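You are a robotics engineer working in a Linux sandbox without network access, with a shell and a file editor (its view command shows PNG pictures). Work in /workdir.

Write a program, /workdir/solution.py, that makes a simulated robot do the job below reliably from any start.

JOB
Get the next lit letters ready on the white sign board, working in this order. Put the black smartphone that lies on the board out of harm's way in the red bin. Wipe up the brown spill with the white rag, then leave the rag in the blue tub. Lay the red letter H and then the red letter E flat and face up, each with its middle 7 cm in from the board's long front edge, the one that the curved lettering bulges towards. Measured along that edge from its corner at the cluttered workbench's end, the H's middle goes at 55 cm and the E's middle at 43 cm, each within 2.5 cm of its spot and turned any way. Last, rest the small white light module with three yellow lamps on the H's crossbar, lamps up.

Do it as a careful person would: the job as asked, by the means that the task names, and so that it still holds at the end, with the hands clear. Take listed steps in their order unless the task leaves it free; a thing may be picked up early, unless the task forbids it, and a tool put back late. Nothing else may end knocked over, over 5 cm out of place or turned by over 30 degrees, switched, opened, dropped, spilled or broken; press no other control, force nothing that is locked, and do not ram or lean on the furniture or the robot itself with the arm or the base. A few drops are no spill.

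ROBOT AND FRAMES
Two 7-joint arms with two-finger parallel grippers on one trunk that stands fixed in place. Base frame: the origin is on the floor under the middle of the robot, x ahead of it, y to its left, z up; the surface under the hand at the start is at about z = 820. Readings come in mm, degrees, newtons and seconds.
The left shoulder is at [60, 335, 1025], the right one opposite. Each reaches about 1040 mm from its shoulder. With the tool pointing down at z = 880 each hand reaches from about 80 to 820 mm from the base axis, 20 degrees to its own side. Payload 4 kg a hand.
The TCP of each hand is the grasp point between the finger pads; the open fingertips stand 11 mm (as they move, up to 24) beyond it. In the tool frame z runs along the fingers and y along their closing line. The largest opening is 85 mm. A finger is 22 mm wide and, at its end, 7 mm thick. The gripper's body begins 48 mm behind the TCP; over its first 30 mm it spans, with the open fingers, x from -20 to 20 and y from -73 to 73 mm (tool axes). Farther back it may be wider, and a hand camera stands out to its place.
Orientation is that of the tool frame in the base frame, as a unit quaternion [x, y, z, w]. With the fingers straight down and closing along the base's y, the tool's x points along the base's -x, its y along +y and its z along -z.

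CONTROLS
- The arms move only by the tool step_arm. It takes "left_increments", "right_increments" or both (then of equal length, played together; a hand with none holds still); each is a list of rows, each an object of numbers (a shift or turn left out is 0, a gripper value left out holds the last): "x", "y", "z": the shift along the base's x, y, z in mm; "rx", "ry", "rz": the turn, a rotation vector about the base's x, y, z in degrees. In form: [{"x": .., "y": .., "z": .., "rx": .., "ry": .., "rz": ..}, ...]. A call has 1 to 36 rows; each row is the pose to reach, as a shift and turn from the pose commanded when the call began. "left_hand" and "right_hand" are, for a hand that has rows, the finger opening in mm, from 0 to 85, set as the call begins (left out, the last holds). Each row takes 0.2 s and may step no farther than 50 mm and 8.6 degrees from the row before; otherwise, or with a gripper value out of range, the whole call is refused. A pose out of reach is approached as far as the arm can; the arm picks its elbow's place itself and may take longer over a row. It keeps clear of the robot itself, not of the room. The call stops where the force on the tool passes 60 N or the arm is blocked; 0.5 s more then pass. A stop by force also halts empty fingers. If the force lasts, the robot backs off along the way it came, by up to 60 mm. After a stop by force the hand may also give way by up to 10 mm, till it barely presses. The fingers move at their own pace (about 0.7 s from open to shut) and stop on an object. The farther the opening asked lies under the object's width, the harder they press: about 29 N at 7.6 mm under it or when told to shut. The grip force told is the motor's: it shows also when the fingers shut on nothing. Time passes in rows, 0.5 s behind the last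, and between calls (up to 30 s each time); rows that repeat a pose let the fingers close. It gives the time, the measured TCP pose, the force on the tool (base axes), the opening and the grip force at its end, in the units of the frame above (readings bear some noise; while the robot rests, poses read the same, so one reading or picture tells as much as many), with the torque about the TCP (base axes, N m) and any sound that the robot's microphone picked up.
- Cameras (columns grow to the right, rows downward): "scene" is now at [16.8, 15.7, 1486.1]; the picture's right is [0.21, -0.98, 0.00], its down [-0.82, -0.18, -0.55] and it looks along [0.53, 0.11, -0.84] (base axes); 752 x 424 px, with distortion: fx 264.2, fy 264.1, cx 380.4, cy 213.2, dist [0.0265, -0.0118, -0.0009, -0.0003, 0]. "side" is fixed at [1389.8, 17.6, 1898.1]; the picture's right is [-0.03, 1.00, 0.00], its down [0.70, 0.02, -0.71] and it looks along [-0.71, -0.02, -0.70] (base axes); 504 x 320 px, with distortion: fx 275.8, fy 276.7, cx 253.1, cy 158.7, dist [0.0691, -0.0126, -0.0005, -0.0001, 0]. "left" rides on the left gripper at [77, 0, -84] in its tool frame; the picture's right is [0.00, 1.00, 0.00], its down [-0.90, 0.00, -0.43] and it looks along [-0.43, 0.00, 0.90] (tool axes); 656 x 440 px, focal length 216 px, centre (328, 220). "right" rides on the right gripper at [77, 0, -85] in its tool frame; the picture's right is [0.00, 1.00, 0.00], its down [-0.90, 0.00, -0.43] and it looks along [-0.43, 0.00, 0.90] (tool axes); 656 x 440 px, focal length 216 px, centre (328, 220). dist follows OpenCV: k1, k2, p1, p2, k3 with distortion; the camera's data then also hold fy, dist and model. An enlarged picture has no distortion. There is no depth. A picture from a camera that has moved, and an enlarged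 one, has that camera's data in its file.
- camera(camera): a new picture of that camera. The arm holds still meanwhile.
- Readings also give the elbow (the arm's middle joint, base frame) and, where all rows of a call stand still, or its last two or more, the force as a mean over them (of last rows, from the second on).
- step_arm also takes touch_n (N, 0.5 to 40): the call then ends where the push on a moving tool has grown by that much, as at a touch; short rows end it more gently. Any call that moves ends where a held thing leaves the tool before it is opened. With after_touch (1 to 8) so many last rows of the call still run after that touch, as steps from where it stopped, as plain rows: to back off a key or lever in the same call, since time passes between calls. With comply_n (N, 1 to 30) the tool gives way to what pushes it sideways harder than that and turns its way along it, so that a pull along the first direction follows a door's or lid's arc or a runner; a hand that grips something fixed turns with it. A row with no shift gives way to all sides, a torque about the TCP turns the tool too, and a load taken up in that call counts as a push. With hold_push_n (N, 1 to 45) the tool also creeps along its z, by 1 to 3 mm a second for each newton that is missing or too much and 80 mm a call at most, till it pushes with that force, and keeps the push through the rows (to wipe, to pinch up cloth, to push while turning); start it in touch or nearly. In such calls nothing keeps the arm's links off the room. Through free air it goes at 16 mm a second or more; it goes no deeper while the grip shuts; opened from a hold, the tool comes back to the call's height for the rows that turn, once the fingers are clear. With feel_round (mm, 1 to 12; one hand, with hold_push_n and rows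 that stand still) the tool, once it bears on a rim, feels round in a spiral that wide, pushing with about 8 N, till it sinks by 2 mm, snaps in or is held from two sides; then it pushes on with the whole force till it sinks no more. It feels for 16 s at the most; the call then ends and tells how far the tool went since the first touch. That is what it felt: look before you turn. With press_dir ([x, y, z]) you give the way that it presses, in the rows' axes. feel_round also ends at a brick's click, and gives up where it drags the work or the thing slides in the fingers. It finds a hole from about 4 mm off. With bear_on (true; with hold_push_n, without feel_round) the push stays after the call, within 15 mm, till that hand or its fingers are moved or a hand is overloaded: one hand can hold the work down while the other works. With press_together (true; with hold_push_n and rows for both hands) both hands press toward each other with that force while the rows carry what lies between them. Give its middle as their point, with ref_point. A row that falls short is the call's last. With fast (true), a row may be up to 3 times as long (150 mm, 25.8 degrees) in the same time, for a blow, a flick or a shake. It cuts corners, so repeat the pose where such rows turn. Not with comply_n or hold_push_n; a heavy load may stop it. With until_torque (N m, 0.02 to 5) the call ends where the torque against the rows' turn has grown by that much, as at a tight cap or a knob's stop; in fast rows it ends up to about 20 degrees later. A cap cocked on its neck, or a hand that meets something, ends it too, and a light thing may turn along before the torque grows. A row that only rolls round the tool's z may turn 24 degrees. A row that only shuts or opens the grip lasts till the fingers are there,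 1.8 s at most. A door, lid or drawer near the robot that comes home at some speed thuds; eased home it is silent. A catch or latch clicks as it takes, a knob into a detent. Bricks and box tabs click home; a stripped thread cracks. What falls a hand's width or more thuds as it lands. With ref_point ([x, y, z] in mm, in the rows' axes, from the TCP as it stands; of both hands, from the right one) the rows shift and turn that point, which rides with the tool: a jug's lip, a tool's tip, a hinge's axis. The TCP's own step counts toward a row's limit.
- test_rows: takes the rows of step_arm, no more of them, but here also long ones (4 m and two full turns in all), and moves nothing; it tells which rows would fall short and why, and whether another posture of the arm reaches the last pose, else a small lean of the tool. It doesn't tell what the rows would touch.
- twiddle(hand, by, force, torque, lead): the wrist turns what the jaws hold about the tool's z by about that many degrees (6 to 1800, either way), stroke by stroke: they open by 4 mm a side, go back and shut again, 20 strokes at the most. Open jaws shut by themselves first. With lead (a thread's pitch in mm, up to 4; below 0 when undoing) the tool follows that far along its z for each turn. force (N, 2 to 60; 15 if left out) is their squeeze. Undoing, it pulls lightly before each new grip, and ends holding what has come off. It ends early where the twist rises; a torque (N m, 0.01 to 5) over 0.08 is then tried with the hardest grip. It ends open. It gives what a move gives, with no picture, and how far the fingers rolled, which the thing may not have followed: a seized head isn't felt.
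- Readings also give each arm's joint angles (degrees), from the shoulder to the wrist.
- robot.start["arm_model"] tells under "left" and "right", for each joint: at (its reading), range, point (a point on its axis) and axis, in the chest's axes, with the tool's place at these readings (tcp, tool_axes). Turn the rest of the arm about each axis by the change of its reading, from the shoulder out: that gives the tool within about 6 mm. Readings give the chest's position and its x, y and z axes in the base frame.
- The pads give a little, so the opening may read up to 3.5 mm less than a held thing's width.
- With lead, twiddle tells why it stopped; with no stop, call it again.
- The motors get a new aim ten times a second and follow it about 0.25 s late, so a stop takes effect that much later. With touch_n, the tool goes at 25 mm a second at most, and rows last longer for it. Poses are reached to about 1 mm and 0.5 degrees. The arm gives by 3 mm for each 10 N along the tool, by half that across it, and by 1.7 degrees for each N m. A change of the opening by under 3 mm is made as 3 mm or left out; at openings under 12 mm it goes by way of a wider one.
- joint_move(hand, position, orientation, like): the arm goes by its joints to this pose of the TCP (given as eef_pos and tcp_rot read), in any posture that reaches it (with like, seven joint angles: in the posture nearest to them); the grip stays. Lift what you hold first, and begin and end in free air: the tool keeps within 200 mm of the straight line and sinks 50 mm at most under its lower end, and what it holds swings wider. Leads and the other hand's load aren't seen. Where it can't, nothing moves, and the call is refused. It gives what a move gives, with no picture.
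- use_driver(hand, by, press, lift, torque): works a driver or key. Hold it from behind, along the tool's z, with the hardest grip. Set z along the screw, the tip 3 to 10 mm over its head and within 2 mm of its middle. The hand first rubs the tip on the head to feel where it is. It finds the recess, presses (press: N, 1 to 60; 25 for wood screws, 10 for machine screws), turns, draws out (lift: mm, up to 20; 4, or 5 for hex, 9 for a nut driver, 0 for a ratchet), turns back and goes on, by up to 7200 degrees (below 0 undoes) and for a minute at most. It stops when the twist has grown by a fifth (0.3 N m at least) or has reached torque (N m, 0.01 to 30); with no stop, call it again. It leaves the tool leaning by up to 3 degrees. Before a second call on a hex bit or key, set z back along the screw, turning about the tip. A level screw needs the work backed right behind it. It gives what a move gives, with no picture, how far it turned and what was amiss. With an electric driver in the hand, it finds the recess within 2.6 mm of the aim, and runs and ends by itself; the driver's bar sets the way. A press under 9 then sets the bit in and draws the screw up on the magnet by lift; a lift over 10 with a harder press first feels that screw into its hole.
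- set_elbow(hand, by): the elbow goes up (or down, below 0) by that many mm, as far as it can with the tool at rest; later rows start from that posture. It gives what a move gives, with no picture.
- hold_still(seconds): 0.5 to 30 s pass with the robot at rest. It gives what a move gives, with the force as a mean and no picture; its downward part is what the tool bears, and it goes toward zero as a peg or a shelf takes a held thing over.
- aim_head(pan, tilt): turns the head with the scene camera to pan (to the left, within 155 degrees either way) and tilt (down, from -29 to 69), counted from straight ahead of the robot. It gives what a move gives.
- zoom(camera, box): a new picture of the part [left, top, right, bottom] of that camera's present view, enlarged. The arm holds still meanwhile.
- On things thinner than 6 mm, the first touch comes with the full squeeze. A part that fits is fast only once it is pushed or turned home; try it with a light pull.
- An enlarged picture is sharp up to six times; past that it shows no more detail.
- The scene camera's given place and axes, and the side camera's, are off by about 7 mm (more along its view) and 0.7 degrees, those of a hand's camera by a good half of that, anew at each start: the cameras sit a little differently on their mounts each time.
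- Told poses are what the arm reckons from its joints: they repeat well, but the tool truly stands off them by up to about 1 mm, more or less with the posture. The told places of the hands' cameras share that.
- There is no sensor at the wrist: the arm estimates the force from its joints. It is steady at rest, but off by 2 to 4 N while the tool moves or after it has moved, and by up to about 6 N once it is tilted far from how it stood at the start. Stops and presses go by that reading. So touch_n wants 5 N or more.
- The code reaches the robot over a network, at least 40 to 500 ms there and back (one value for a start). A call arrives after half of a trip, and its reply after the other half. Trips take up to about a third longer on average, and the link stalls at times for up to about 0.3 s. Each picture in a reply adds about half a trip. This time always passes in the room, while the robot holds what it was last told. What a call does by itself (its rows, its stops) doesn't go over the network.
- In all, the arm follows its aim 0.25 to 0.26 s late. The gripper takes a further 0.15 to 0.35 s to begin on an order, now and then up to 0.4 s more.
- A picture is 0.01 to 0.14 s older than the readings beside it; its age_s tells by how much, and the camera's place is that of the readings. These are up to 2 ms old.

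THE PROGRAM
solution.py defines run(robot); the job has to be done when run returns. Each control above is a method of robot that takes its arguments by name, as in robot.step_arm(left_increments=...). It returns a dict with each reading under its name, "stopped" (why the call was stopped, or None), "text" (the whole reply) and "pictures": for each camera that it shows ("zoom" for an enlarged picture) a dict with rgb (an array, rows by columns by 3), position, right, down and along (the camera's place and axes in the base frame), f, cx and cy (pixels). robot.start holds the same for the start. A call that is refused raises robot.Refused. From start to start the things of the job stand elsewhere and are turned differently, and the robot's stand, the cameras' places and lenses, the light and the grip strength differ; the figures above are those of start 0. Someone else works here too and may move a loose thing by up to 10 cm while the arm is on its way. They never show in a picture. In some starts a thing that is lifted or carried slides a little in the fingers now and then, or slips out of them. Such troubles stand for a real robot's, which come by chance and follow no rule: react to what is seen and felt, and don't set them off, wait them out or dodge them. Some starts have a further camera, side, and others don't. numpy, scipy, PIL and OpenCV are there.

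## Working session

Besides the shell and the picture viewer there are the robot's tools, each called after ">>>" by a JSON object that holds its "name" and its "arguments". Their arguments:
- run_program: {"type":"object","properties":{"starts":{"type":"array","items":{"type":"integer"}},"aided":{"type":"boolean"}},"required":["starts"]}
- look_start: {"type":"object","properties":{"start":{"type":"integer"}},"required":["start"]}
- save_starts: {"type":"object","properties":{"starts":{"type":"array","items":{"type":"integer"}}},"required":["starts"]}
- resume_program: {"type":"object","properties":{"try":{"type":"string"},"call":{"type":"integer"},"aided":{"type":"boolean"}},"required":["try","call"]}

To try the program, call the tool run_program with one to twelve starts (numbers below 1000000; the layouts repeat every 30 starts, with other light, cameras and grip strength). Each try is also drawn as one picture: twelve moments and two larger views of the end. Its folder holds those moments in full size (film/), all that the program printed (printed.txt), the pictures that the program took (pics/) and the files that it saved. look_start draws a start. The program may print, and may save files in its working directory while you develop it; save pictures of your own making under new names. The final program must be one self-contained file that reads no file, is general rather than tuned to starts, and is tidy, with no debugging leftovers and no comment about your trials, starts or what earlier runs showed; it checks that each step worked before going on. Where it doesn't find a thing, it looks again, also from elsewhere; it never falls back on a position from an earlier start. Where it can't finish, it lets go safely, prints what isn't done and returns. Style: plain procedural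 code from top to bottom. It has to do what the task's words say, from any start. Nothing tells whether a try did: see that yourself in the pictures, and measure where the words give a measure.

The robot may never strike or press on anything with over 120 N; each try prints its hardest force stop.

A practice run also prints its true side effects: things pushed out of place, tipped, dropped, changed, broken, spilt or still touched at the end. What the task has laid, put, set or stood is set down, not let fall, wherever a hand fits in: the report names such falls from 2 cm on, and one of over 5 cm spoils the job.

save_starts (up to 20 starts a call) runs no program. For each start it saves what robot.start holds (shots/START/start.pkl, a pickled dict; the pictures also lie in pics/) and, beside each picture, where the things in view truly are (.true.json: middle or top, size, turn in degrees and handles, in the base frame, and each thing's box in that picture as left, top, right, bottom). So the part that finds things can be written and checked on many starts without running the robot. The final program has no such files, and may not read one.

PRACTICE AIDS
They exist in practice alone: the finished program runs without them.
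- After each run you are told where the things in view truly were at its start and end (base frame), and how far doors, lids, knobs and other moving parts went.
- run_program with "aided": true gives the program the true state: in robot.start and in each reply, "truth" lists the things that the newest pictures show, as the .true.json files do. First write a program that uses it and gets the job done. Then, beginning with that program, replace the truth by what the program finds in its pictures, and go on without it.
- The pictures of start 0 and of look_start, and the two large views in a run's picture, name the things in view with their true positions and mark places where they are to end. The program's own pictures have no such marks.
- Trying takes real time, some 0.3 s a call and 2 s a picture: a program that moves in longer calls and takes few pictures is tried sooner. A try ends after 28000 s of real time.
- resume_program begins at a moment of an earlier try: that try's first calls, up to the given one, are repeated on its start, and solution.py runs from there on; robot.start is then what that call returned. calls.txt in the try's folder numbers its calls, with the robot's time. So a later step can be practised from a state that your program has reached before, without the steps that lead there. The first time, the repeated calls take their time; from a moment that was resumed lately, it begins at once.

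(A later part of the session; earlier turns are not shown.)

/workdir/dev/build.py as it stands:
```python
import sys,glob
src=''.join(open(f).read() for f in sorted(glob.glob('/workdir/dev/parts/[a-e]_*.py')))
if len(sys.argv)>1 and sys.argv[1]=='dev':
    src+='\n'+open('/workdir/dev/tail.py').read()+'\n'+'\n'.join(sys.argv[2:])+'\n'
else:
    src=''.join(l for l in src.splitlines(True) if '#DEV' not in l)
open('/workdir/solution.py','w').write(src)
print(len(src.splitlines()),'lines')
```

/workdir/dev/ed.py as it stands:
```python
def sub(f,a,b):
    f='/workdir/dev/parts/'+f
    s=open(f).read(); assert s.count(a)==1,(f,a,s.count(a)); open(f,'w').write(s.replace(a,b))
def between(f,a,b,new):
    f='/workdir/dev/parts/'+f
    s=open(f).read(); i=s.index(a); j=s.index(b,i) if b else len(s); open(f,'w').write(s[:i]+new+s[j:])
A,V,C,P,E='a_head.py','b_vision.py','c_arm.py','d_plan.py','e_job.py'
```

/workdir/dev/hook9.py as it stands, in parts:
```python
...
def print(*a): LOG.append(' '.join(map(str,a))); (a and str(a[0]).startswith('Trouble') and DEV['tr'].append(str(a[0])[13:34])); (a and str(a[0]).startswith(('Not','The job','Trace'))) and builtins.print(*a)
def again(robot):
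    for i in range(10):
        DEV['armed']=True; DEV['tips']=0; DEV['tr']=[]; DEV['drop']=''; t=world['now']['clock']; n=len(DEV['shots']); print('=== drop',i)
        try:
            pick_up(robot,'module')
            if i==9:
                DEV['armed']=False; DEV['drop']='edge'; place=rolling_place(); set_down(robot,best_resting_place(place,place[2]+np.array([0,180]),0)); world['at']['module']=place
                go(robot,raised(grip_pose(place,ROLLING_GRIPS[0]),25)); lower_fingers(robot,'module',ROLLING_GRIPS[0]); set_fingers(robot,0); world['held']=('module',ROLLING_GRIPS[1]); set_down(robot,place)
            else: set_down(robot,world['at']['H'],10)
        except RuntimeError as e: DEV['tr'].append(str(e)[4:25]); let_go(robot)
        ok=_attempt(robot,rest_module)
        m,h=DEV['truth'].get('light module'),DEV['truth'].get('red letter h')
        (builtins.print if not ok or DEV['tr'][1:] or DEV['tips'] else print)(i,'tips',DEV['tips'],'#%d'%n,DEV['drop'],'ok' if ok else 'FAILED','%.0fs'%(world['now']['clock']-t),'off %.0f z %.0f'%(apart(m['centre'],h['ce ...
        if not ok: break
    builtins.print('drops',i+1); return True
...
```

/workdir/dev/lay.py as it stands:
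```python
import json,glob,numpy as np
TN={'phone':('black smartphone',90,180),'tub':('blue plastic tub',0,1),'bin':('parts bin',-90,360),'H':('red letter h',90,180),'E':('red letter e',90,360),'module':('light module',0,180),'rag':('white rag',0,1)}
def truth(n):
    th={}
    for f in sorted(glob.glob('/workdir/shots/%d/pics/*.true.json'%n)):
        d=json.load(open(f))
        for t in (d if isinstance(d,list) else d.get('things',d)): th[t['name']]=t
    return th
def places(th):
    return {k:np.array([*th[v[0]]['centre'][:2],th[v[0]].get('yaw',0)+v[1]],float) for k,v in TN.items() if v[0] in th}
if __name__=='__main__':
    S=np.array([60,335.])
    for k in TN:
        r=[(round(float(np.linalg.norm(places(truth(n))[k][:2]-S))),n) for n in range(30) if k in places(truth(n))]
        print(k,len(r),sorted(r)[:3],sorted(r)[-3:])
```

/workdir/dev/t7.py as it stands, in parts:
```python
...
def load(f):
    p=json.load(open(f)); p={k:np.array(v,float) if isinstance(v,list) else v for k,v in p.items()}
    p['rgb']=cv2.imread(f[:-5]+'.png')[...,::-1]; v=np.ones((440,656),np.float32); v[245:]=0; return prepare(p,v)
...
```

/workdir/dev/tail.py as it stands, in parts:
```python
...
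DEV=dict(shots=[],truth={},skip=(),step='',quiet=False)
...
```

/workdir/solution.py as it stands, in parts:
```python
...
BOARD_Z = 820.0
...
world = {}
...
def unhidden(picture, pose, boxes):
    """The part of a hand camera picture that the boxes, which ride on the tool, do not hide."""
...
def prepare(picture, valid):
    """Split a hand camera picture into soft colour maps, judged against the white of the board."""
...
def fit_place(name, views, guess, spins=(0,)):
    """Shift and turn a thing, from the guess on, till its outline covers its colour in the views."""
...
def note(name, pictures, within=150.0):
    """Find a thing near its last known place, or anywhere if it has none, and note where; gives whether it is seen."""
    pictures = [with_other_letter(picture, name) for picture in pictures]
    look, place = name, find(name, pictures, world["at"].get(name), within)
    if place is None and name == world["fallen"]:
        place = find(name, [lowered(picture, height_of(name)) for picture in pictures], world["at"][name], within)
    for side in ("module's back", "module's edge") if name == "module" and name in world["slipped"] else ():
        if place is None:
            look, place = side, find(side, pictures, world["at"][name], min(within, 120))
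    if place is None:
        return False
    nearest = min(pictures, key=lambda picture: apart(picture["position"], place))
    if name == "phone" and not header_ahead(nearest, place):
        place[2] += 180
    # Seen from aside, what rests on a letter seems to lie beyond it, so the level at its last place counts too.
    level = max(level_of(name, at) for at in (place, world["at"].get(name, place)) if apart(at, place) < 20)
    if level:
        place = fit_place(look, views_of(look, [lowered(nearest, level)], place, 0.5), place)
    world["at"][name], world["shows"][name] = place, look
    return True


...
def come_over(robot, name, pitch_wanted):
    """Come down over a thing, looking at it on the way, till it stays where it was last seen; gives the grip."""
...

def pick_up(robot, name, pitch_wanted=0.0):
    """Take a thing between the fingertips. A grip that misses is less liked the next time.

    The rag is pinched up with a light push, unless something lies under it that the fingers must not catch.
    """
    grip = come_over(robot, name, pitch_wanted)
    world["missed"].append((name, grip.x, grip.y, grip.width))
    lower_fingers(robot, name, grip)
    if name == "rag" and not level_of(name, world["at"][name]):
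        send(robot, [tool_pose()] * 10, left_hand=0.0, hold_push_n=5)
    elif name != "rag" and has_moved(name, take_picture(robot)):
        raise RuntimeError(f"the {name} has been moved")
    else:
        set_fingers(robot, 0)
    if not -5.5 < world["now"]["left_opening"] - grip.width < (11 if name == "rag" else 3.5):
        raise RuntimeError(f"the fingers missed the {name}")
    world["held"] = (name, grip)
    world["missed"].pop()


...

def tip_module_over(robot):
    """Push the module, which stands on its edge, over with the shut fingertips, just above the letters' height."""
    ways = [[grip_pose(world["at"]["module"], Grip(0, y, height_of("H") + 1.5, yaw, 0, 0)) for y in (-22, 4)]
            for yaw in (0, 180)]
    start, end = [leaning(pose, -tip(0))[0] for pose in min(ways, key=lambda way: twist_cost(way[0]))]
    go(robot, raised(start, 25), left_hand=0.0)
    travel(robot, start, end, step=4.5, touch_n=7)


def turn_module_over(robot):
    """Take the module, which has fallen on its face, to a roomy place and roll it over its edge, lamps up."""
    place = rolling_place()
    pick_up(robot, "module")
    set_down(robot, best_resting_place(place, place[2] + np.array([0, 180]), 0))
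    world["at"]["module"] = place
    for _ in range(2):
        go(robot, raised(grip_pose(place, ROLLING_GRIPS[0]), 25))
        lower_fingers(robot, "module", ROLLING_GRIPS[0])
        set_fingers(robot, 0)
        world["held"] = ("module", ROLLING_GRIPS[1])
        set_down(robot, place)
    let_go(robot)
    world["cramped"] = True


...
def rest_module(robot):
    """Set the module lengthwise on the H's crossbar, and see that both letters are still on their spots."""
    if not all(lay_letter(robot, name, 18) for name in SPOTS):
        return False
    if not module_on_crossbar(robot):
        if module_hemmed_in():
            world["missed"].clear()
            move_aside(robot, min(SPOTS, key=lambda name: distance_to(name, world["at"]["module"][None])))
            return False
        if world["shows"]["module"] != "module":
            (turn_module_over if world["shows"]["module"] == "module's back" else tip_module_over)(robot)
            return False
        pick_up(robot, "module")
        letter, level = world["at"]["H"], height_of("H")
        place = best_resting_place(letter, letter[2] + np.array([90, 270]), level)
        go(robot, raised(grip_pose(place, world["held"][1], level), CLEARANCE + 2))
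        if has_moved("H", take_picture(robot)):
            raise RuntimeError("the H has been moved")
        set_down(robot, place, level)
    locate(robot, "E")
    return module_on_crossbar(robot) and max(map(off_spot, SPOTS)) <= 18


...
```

```bash
cd /workdir/dev; sed -n '30,$p' dry.py | cut -c1-200; python3 dry.py | grep -c "None)   |"; python3 dry.py | grep -v "None)   |" | head; python3 build.py dev "$(cat hook9.py | sed 's/range(10)/range(8)/')"
```

```text
def rag_in_tub(robot): locate(robot,'tub'); return apart(world['at']['rag'],world['at']['tub'])<30
def stains(robot,grid): go(robot,view_of(world['spill'].mean(0),330)); return np.zeros(grid.shape[:2],np.float32)
def one(n,seed=None):
    th=truth(n); c=np.array(th['sign board']['top'][:2]); robot=Fake()
    pouch=grid_over(c+(221,60),c+(411,260),4.).reshape(-1,2); sp=grid_over(c+(-145,140),c+(-93,196),4.).reshape(-1,2)
    world.clear(); world.update(now=robot.reply(),at=places(th),held=None,missed=[],doubted=[],slipped=set(),fallen=None,cramped=False,shows={n:n for n in THINGS},surveys=1,board=np.array([*(c+(-410,-
    tag=''; when=-1
    if seed is not None:
        rng=np.random.default_rng(seed*100+n); k=rng.choice(['phone','phone','H','E','module','rag','tub','bin']); when=rng.integers(2,{'phone':5,'bin':5,'rag':7,'tub':8}.get(k,10))
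    for i,(words,step) in enumerate(STEPS):
        if i<2: continue
        if i==when:
            home=world['at'][k]
            for _ in range(200):
                p=home+(*(rng.uniform(30,100)*unit(rng.uniform(0,360))),rng.uniform(-10,10)); tp=top_points(k,p)
                if room_from(tp,np.vstack([obstacles(k)[:,:2],world['spill']])).min()>10 and within_board(tp[:,:2],0).all(): world['at'][k]=p; break
            tag='%s@%d r%d'%(k,i,apart(p,SHOULDER))
        err=None
        for _ in range(4):
            try:
                if step(robot): break
                err='False'
            except RuntimeError as e: err=str(e); let_go(robot)
        else: return n,tag,'FAIL %s: %s'%(words,err),robot
    return n,tag,'',robot
def job(a):
    try: n,tag,res,r=one(*a); return '%s %s %s | %s'%(a,tag,res,' '.join('%s:%d'%tuple(l) for l in r.log))
    except Exception: return '%s CRASH %s'%(a,traceback.format_exc()[-400:])
if __name__=='__main__':
    from multiprocessing import Pool
    seeds=[None] if len(sys.argv)<2 else range(int(sys.argv[1]),int(sys.argv[2]))
    with Pool() as p:
        for l in p.imap(job,[(n,s) for s in seeds for n in range(30)]): print(l)
30
1575 lines
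```

>>> {"name": "run_program", "arguments": {"starts": [554,547,546,555], "aided": true}}

```text
start 554: the program ran to its end; ended at 1156 s after 794 calls; force stops 0; side effects: none; picture: runs/054_start554/film.png
truly, at the start (base frame, mm): black smartphone middle [621.0, 427.0, 825.0], turned -73.0 degrees; parts bin middle [525.0, 614.0, 883.0], turned -105.0 degrees; white rag middle [505.0, 198.0, 827.0], its own corners [[437.0, 193.0, 822.0], [458.0, 168.0, 821.0], [540.0, 141.0, 821.0], [508.0, 139.0, 827.0]], 52% lying open; blue plastic tub middle [661.0, 193.0, 843.0], turned 96.0 degrees; red letter h middle [297.0, 640.0, 825.0], turned -90.0 degrees; sign board top [590.0, 250.0, 820.0], turned -90.0 degrees; red letter e middle [242.0, 497.0, 825.0], turned -90.0 degrees; light module middle [426.0, 273.0, 822.0], turned 172.0 degrees; curled blue liner scrap middle [355.0, -69.0, 834.0], its own corners [[388.0, -142.0, 837.0], [385.0, -39.0, 829.0], [389.0, -37.0, 827.0], [388.0, -137.0, 837.0]], 66% lying open; self-adhesive light strip middle [484.0, -40.0, 829.0], its own corners [[452.0, -45.0, 821.0], [831.0, 95.0, 823.0], [831.0, 95.0, 829.0], [451.0, -50.0, 821.0]], 98% lying open; blue backing liner middle [485.0, -40.0, 829.0], its own corners [[412.0, -29.0, 826.0], [830.0, 96.0, 823.0], [830.0, 96.0, 829.0], [411.0, -33.0, 822.0]], 99% lying open
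truly, at the end (base frame, mm): black smartphone middle [621.0, 427.0, 825.0], turned -73.0 degrees; parts bin middle [525.0, 614.0, 883.0], turned -105.0 degrees; white rag middle [505.0, 198.0, 827.0], its own corners [[437.0, 193.0, 822.0], [458.0, 168.0, 821.0], [540.0, 141.0, 821.0], [508.0, 139.0, 827.0]], 52% lying open; blue plastic tub middle [661.0, 193.0, 843.0], turned 96.0 degrees; red letter h middle [248.0, 191.0, 826.0], turned -130.0 degrees; sign board top [590.0, 250.0, 820.0], turned -90.0 degrees; red letter e middle [248.0, 69.0, 825.0], turned -70.0 degrees; light module middle [247.0, 191.0, 833.0], turned 50.0 degrees; curled blue liner scrap middle [355.0, -69.0, 834.0], its own corners [[388.0, -142.0, 837.0], [385.0, -39.0, 829.0], [389.0, -37.0, 827.0], [388.0, -137.0, 837.0]], 66% lying open; self-adhesive light strip middle [484.0, -40.0, 829.0], its own corners [[452.0, -45.0, 821.0], [831.0, 95.0, 823.0], [831.0, 95.0, 829.0], [451.0, -50.0, 821.0]], 98% lying open; blue backing liner middle [485.0, -40.0, 829.0], its own corners [[412.0, -29.0, 826.0], [830.0, 96.0, 823.0], [830.0, 96.0, 829.0], [411.0, -33.0, 822.0]], 99% lying open
4 tips 0 #107 drop [42 -7] -78 ok 348s off 2 z 833 ['hand finds no way to ', 'hand finds no way to ', 'hand finds no way to ']
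5 tips 0 #187 drop [-30  44] -41 ok 76s off 1 z 833 ['fingers missed the mo']
7 tips 0 #217 drop [52 -6] -30 ok 120s off 1 z 833 ['H is no longer in the']
drops 8
The job is done.

start 547: the program ran to its end; ended at 969 s after 624 calls; force stops 0; side effects: none; picture: runs/054_start547/film.png
truly, at the start (base frame, mm): black smartphone middle [623.0, 336.0, 825.0], turned -114.0 degrees; parts bin middle [639.0, 766.0, 884.0], turned 150.0 degrees; white rag middle [505.0, 148.0, 827.0], its own corners [[437.0, 143.0, 822.0], [458.0, 118.0, 821.0], [540.0, 91.0, 821.0], [508.0, 89.0, 827.0]], 52% lying open; blue plastic tub middle [678.0, 163.0, 843.0], turned 100.0 degrees; red letter h middle [241.0, 632.0, 825.0], turned -90.0 degrees; sign board top [590.0, 200.0, 820.0], turned -90.0 degrees; red letter e middle [224.0, 427.0, 825.0], turned -90.0 degrees; light module middle [412.0, 304.0, 822.0], turned 73.0 degrees; blue backing liner middle [485.0, -90.0, 829.0], its own corners [[412.0, -79.0, 826.0], [830.0, 46.0, 823.0], [830.0, 46.0, 829.0], [411.0, -83.0, 822.0]], 99% lying open; self-adhesive light strip middle [484.0, -90.0, 829.0], its own corners [[452.0, -95.0, 821.0], [831.0, 45.0, 823.0], [831.0, 45.0, 829.0], [451.0, -100.0, 821.0]], 98% lying open; curled blue liner scrap middle [355.0, -119.0, 834.0], its own corners [[388.0, -192.0, 837.0], [385.0, -89.0, 829.0], [389.0, -87.0, 827.0], [388.0, -187.0, 837.0]], 66% lying open
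truly, at the end (base frame, mm): black smartphone middle [623.0, 336.0, 825.0], turned -114.0 degrees; parts bin middle [639.0, 766.0, 884.0], turned 150.0 degrees; white rag middle [505.0, 148.0, 827.0], its own corners [[437.0, 143.0, 822.0], [458.0, 118.0, 821.0], [540.0, 91.0, 821.0], [508.0, 89.0, 827.0]], 52% lying open; blue plastic tub middle [678.0, 163.0, 843.0], turned 100.0 degrees; red letter h middle [250.0, 139.0, 825.0], turned -140.0 degrees; sign board top [590.0, 200.0, 820.0], turned -90.0 degrees; red letter e middle [250.0, 19.0, 825.0], turned 110.0 degrees; light module middle [250.0, 140.0, 832.0], turned -139.0 degrees; curled blue liner scrap middle [355.0, -119.0, 834.0], its own corners [[388.0, -192.0, 837.0], [385.0, -89.0, 829.0], [389.0, -87.0, 827.0], [388.0, -187.0, 837.0]], 66% lying open; self-adhesive light strip middle [484.0, -90.0, 829.0], its own corners [[452.0, -95.0, 821.0], [831.0, 45.0, 823.0], [831.0, 45.0, 829.0], [451.0, -100.0, 821.0]], 98% lying open; blue backing liner middle [485.0, -90.0, 829.0], its own corners [[412.0, -79.0, 826.0], [830.0, 46.0, 823.0], [830.0, 46.0, 829.0], [411.0, -83.0, 822.0]], 99% lying open
truly, parts that move: black smartphone side button slides from 0 (shut) to 1 (open) mm: -0 at the start, -0 to -0 on the way, -0 at the end
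1 tips 0 #38 drop [41 13] 18 ok 193s off 2 z 832 ['module is no longer i']
4 tips 0 #96 drop [ 57 -10] -14 ok 139s off 1 z 832 ['module is no longer i']
drops 8
The job is done.

start 546: the program ran to its end; ended at 1092 s after 647 calls; force stops 0; side effects: none; picture: runs/054_start546/film.png
truly, at the start (base frame, mm): black smartphone middle [681.0, 372.0, 825.0], turned -13.0 degrees; parts bin middle [602.0, 655.0, 882.0], turned -11.0 degrees; white rag middle [505.0, 198.0, 827.0], its own corners [[437.0, 193.0, 822.0], [458.0, 168.0, 821.0], [540.0, 141.0, 821.0], [508.0, 139.0, 827.0]], 52% lying open; blue plastic tub middle [670.0, 190.0, 843.0], turned -90.0 degrees; red letter h middle [292.0, 679.0, 825.0], turned -90.0 degrees; sign board top [590.0, 250.0, 820.0], turned -90.0 degrees; red letter e middle [253.0, 431.0, 825.0], turned -90.0 degrees; light module middle [335.0, 534.0, 822.0], turned 91.0 degrees; curled blue liner scrap middle [355.0, -69.0, 834.0], its own corners [[388.0, -142.0, 837.0], [385.0, -39.0, 829.0], [389.0, -37.0, 827.0], [388.0, -137.0, 837.0]], 66% lying open; self-adhesive light strip middle [484.0, -40.0, 829.0], its own corners [[452.0, -45.0, 821.0], [831.0, 95.0, 823.0], [831.0, 95.0, 829.0], [451.0, -50.0, 821.0]], 98% lying open; blue backing liner middle [485.0, -40.0, 829.0], its own corners [[412.0, -29.0, 826.0], [830.0, 96.0, 823.0], [830.0, 96.0, 829.0], [411.0, -33.0, 822.0]], 99% lying open
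truly, at the end (base frame, mm): black smartphone middle [681.0, 372.0, 825.0], turned -13.0 degrees; parts bin middle [602.0, 655.0, 882.0], turned -11.0 degrees; white rag middle [505.0, 198.0, 827.0], its own corners [[437.0, 193.0, 822.0], [458.0, 168.0, 821.0], [540.0, 141.0, 821.0], [508.0, 139.0, 827.0]], 52% lying open; blue plastic tub middle [670.0, 190.0, 843.0], turned -90.0 degrees; red letter h middle [250.0, 189.0, 826.0], turned -130.0 degrees; sign board top [590.0, 250.0, 820.0], turned -90.0 degrees; red letter e middle [249.0, 69.0, 825.0], turned -71.0 degrees; light module middle [249.0, 189.0, 833.0], turned 50.0 degrees; curled blue liner scrap middle [355.0, -69.0, 834.0], its own corners [[388.0, -142.0, 837.0], [385.0, -39.0, 829.0], [389.0, -37.0, 827.0], [388.0, -137.0, 837.0]], 66% lying open; self-adhesive light strip middle [484.0, -40.0, 829.0], its own corners [[452.0, -45.0, 821.0], [831.0, 95.0, 823.0], [831.0, 95.0, 829.0], [451.0, -50.0, 821.0]], 98% lying open; blue backing liner middle [485.0, -40.0, 829.0], its own corners [[412.0, -29.0, 826.0], [830.0, 96.0, 823.0], [830.0, 96.0, 829.0], [411.0, -33.0, 822.0]], 99% lying open
0 tips 1 #26 drop [-31 -13] -70 ok 182s off 1 z 833 ['fingers missed the mo']
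5 tips 0 #131 drop [43 12] 34 ok 216s off 2 z 833 ['module is no longer i']
6 tips 0 #165 drop [-47  21] -28 ok 124s off 3 z 833 ['arm fell short (out o']
drops 8
The job is done.

start 555: the program ran to its end; ended at 872 s after 632 calls; force stops 0; side effects: led module tipped; picture: runs/054_start555/film.png
truly, at the start (base frame, mm): black smartphone middle [717.0, 274.0, 825.0], turned -120.0 degrees; parts bin middle [937.0, 580.0, 882.0], turned 111.0 degrees; white rag middle [555.0, 98.0, 827.0], its own corners [[487.0, 93.0, 822.0], [508.0, 68.0, 821.0], [590.0, 41.0, 821.0], [558.0, 39.0, 827.0]], 52% lying open; blue plastic tub middle [732.0, 74.0, 843.0], turned -173.0 degrees; red letter h middle [347.0, 514.0, 825.0], turned -90.0 degrees; sign board top [640.0, 150.0, 820.0], turned -90.0 degrees; red letter e middle [288.0, 256.0, 825.0], turned -90.0 degrees; light module middle [241.0, 177.0, 822.0], turned -116.0 degrees; curled blue liner scrap middle [405.0, -169.0, 834.0], its own corners [[438.0, -242.0, 837.0], [435.0, -139.0, 829.0], [439.0, -137.0, 827.0], [438.0, -237.0, 837.0]], 66% lying open; blue backing liner middle [535.0, -140.0, 829.0], its own corners [[462.0, -129.0, 826.0], [880.0, -4.0, 823.0], [880.0, -4.0, 829.0], [461.0, -133.0, 822.0]], 99% lying open; self-adhesive light strip middle [534.0, -140.0, 829.0], its own corners [[502.0, -145.0, 821.0], [881.0, -5.0, 823.0], [881.0, -5.0, 829.0], [501.0, -150.0, 821.0]], 98% lying open
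truly, at the end (base frame, mm): black smartphone middle [717.0, 274.0, 825.0], turned -120.0 degrees; parts bin middle [937.0, 580.0, 882.0], turned 111.0 degrees; white rag middle [555.0, 98.0, 827.0], its own corners [[487.0, 93.0, 822.0], [508.0, 68.0, 821.0], [590.0, 41.0, 821.0], [558.0, 39.0, 827.0]], 52% lying open; blue plastic tub middle [732.0, 74.0, 843.0], turned -173.0 degrees; red letter h middle [298.0, 86.0, 825.0], turned -140.0 degrees; sign board top [640.0, 150.0, 820.0], turned -90.0 degrees; red letter e middle [429.0, 19.0, 826.0], turned 135.0 degrees; light module middle [312.0, 5.0, 827.0], turned 67.0 degrees; curled blue liner scrap middle [405.0, -169.0, 834.0], its own corners [[438.0, -242.0, 837.0], [435.0, -139.0, 829.0], [439.0, -137.0, 827.0], [438.0, -237.0, 837.0]], 66% lying open; self-adhesive light strip middle [534.0, -140.0, 829.0], its own corners [[502.0, -145.0, 821.0], [881.0, -5.0, 823.0], [881.0, -5.0, 829.0], [501.0, -150.0, 821.0]], 98% lying open; blue backing liner middle [535.0, -140.0, 829.0], its own corners [[462.0, -129.0, 826.0], [880.0, -4.0, 823.0], [880.0, -4.0, 829.0], [461.0, -133.0, 822.0]], 99% lying open
truly, parts that move: black smartphone side button slides from 0 (shut) to 1 (open) mm: -0 at the start, -0 to -0 on the way, -0 at the end
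5 tips 0 #116 drop [-49  35] 54 FAILED 288s off 82 z 827 ['module has been moved', 'fingers missed the mo', 'module has been moved']
drops 6
The job is done.
```

```bash
cd /workdir/runs; f(){ echo "#### $1 drop $2"; sed -n "/=== drop $2\$/,\$p" 054_start$1/log.txt | grep -v "^  #[0-9]* [HE] " | cut -c1-130 | sed -n "$3p"; }; f 555 5 6,40; f 554 4 6,30
```

```text
#### 555 drop 5
  #121 module's edge [301   9  49] moved 16 [0.85, 0.85, 0.85] err 0.3 -2.3 -0.2
  moved? E [-0.3  0.5 -0.3] 0.92 0.92
E (0, -8, 0, 90, 20, 33, 3, 0) level 0.4
  moved? E [-0.3  0.3 -0.6] 0.95 0.96
  opening 20.0
E set down 3.7 [424.  26. 844. -45.  -0.   0.]
  #128 module's edge [302  11  51] moved 3 [0.81, 0.81, 0.14] err 1.5 0.3 1.6
  #129 module's edge [303  13  53] moved 2 [0.72, 0.71, 0.7] err 1.9 2.5 4.1
  moved? module's edge [2.3 0.9 1.2] 0.55 0.72
module (-13, 0, 0, 180, 15, 26, 8.25, 0) level -0.3
  moved? module's edge [ 5.7  2.3 -5. ] 0.29 0.59
Trouble: the module has been moved.
  #134 module's edge [302  10  50] moved 4 [0.8, 0.79, 0.16] err 0.5 -0.7 1.0
  #135 module's edge [303  11  52] moved 2 [0.75, 0.75, 0.07] err 2.2 -0.4 2.9
  moved? module's edge [0.2 0.9 0. ] 0.76 0.75
module (0, 0, 0, 180, 15, 36, 0, 0) level 0.3
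  moved? module's edge [2.3 4.1 1.2] 0.69 0.72
  opening 4.8
Trouble: the fingers missed the module.
  #140 module's edge [303   9  53] moved 2 [0.8, 0.8, 0.14] err 0.1 -0.1 1.1
  #141 module's edge [303   9  52] moved 0 [0.75, 0.74, 0.07] err 0.1 -0.5 -0.1
  moved? module's edge [ 0.5 -0.9  1.2] 0.64 0.76
module (0, 0, 0, 180, 15, 36, 0, 0) level 0.1
  moved? module's edge [4.4 4.1 2.5] 0.61 0.74
Trouble: the module has been moved.
  #146 module's edge [304   9  53] moved 1 [0.81, 0.8, 0.14] err 0.5 0.4 1.1
  #147 module's edge [305   9  54] moved 1 [0.73, 0.72, 0.0] err 1.7 -0.3 2.4
  moved? module's edge [ 0.   0.5 -1.2] 0.73 0.73
module (0, 0, 0, 180, 15, 36, 0, 0) level 0.2
  moved? module's edge [3.  5.3 1.2] 0.71 0.77
  opening 4.8
Trouble: the fingers missed the module.
  #152 module's edge [305   8  55] moved 0 [0.8, 0.8, 0.79] err 0.7 -0.6 1.0
  #153 module's edge [306   9  57] moved 2 [0.7, 0.7, 0.7] err 2.0 0.2 2.9
  moved? module's edge [ 0.  -0.5 -1.2] 0.69 0.7
#### 554 drop 4
  #112 module [216 218  60] moved 4 [0.86, 0.29, 0.29] err -1.8 -0.9 0.0
  #113 module [210 207  60] moved 13 [0.76, 0.28, 0.28] err -8.4 -12.4 0.0
  #114 module [224 229  60] moved 27 [0.79, 0.28, 0.27] err 6.4 9.9 0.0
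  #115 module [217 219  60] moved 12 [0.82, 0.28, 0.28] err -0.6 -0.1 0.0
  #116 module [210 207  60] moved 14 [0.76, 0.28, 0.28] err -8.4 -11.9 0.0
  #117 module [225 229  61] moved 27 [0.79, 0.28, 0.27] err 6.6 10.0 0.6
  #118 module [218 219  60] moved 12 [0.81, 0.28, 0.28] err -0.5 -0.1 0.0
  #119 module [209 207  59] moved 14 [0.77, 0.28, 0.28] err -8.7 -11.6 -0.6
  #120 module [225 229  61] moved 26 [0.79, 0.27, 0.27] err 6.7 9.6 0.6
Trouble: the hand finds no way to the module.
  #123 module [217 219  60] moved 12 [0.86, 0.3, 0.29] err -0.5 0.1 0.0
  #124 module [210 207  60] moved 14 [0.77, 0.28, 0.28] err -8.3 -11.6 0.0
  #125 module [225 229  61] moved 26 [0.79, 0.28, 0.27] err 6.5 9.8 0.6
  #126 module [218 219  60] moved 12 [0.82, 0.28, 0.28] err -0.4 -0.3 0.0
  #127 module [210 208  59] moved 14 [0.77, 0.28, 0.28] err -8.3 -11.3 -0.6
  #128 module [225 229  61] moved 26 [0.8, 0.27, 0.27] err 6.5 9.8 0.6
  #129 module [218 219  60] moved 12 [0.81, 0.28, 0.27] err 0.0 -0.2 0.0
  #130 module [210 208  60] moved 14 [0.77, 0.28, 0.28] err -7.9 -11.4 0.0
  #131 module [225 229  59] moved 26 [0.79, 0.28, 0.27] err 6.7 10.0 -0.6
Trouble: the hand finds no way to the module.
  #134 module [217 219  60] moved 12 [0.85, 0.29, 0.29] err -0.7 0.2 0.0
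  moved? H [-0.5  0.   0.3] 0.87 0.87
H (0, 0, 0, 180, 70, 85, 0, 0) level -0.2
  moved? H [-0.3  0.3  0. ] 0.93 0.93
  opening 69.9
```

```bash
cd /workdir/dev; cat > fix18.py <<'E'
from ed import *
sub(C,'''    if level:
        place = fit_place(''','''    if level:
        place[:2] += (nearest["position"][:2] - place[:2]) * level / (nearest["position"][2] - BOARD_Z)
        place = fit_place(''')
s=open('parts/'+E).read(); i=s.index('def tip_module_over'); j=s.index('def turn_module_over'); tip=s[i:j]
sub(E,tip,'')
sub(E,'def pick_up(robot',tip+'def pick_up(robot')
sub(E,'''    grip = come_over(robot, name, pitch_wanted)
''','''    if world["shows"][name] == "module's edge":
        tip_module_over(robot)
        raise RuntimeError("the module stood on its edge")
    grip = come_over(robot, name, pitch_wanted)
''')
sub(E,'''            (turn_module_over if world["shows"]["module"] == "module's back" else tip_module_over)(robot)
''','''            turn_module_over(robot)
''')
E
python3 fix18.py; python3 build.py; grep -n 'nearest\["position"\]\|"position"\]' /workdir/solution.py; python3 - <<'E'
import pickle
s=pickle.load(open('/workdir/shots/0/start.pkl','rb')); print(type(s['pictures']['left']['position']))
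E
cat > t13.py <<'E'
import sys; sys.dont_write_bytecode=True
sys.path.insert(0,'/workdir')
import numpy as np, pickle, solution as S
for d,ns in (('054_start554',range(112,118)),('050_start553',range(152,157)),('050_start550',range(136,140)),('050_start550',range(231,236))):
    D=pickle.load(open('/workdir/runs/'+d+'/dev.pkl','rb')); s=D['shots'][ns[0]]
    S.world.update(D['world'],mount=s['mount'],at=dict(s['at']),shows={},fallen=None,slipped={'module'})
    for n in ns:
        s=D['shots'][n]; p=S.prepare(s,S.unhidden(s,s['pose'],s['boxes'][:-2])); ok=S.note('module',[p])
        c=[t for t in s['truth'] if t['name']=='light module'][0]['centre']
        print(np.round(S.world['at']['module'][:2]-c[:2],1),end=' ')
    print(d,c[2])
E
python3 t13.py
```

```text
1486 lines
287:    return picture["position"] + axes @ mount[:3], axes @ Rotation.from_rotvec(mount[3:], degrees=True).as_matrix()
801:    return dict(picture, position=picture["position"] - np.array([0, 0, level]))
815:    nearest = min(pictures, key=lambda picture: apart(picture["position"], place))
821:        place[:2] += (nearest["position"][:2] - place[:2]) * level / (nearest["position"][2] - BOARD_Z)
<class 'numpy.ndarray'>
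[-1.9 -1. ] [-1.9 -1. ] [-0.  -1.2] [-0.7 -0. ] [-1.8 -0.6] [ 0.3 -1.1] 054_start554 832.0
[0.7 0.8] [1.3 1.5] [0.6 0.5] [0.9 0.7] [1.  1.5] 050_start553 832.0
[-1.7 -0.6] [-1.7 -1.1] [-1.8 -0.9] [-1.7 -1.2] 050_start550 833.0
[-2.4 -1.8] [-3.7 -5.3] [-5.7 -2.6] [-3.8 -5.5] [-6.2 -2.1] 050_start550 829.0
```

```bash
cd /workdir/dev; python3 dry.py | grep -c "None)   |"; python3 dry.py 0 2 | grep -c "FAIL\|CRASH"; python3 build.py; awk 'length>120' /workdir/solution.py; grep -c "DEV\|truth" /workdir/solution.py; cp /workdir/solution.py final_v8.py; rm -rf parts_v8; cp -r parts parts_v8
```

```text
30
0
1486 lines
0
```

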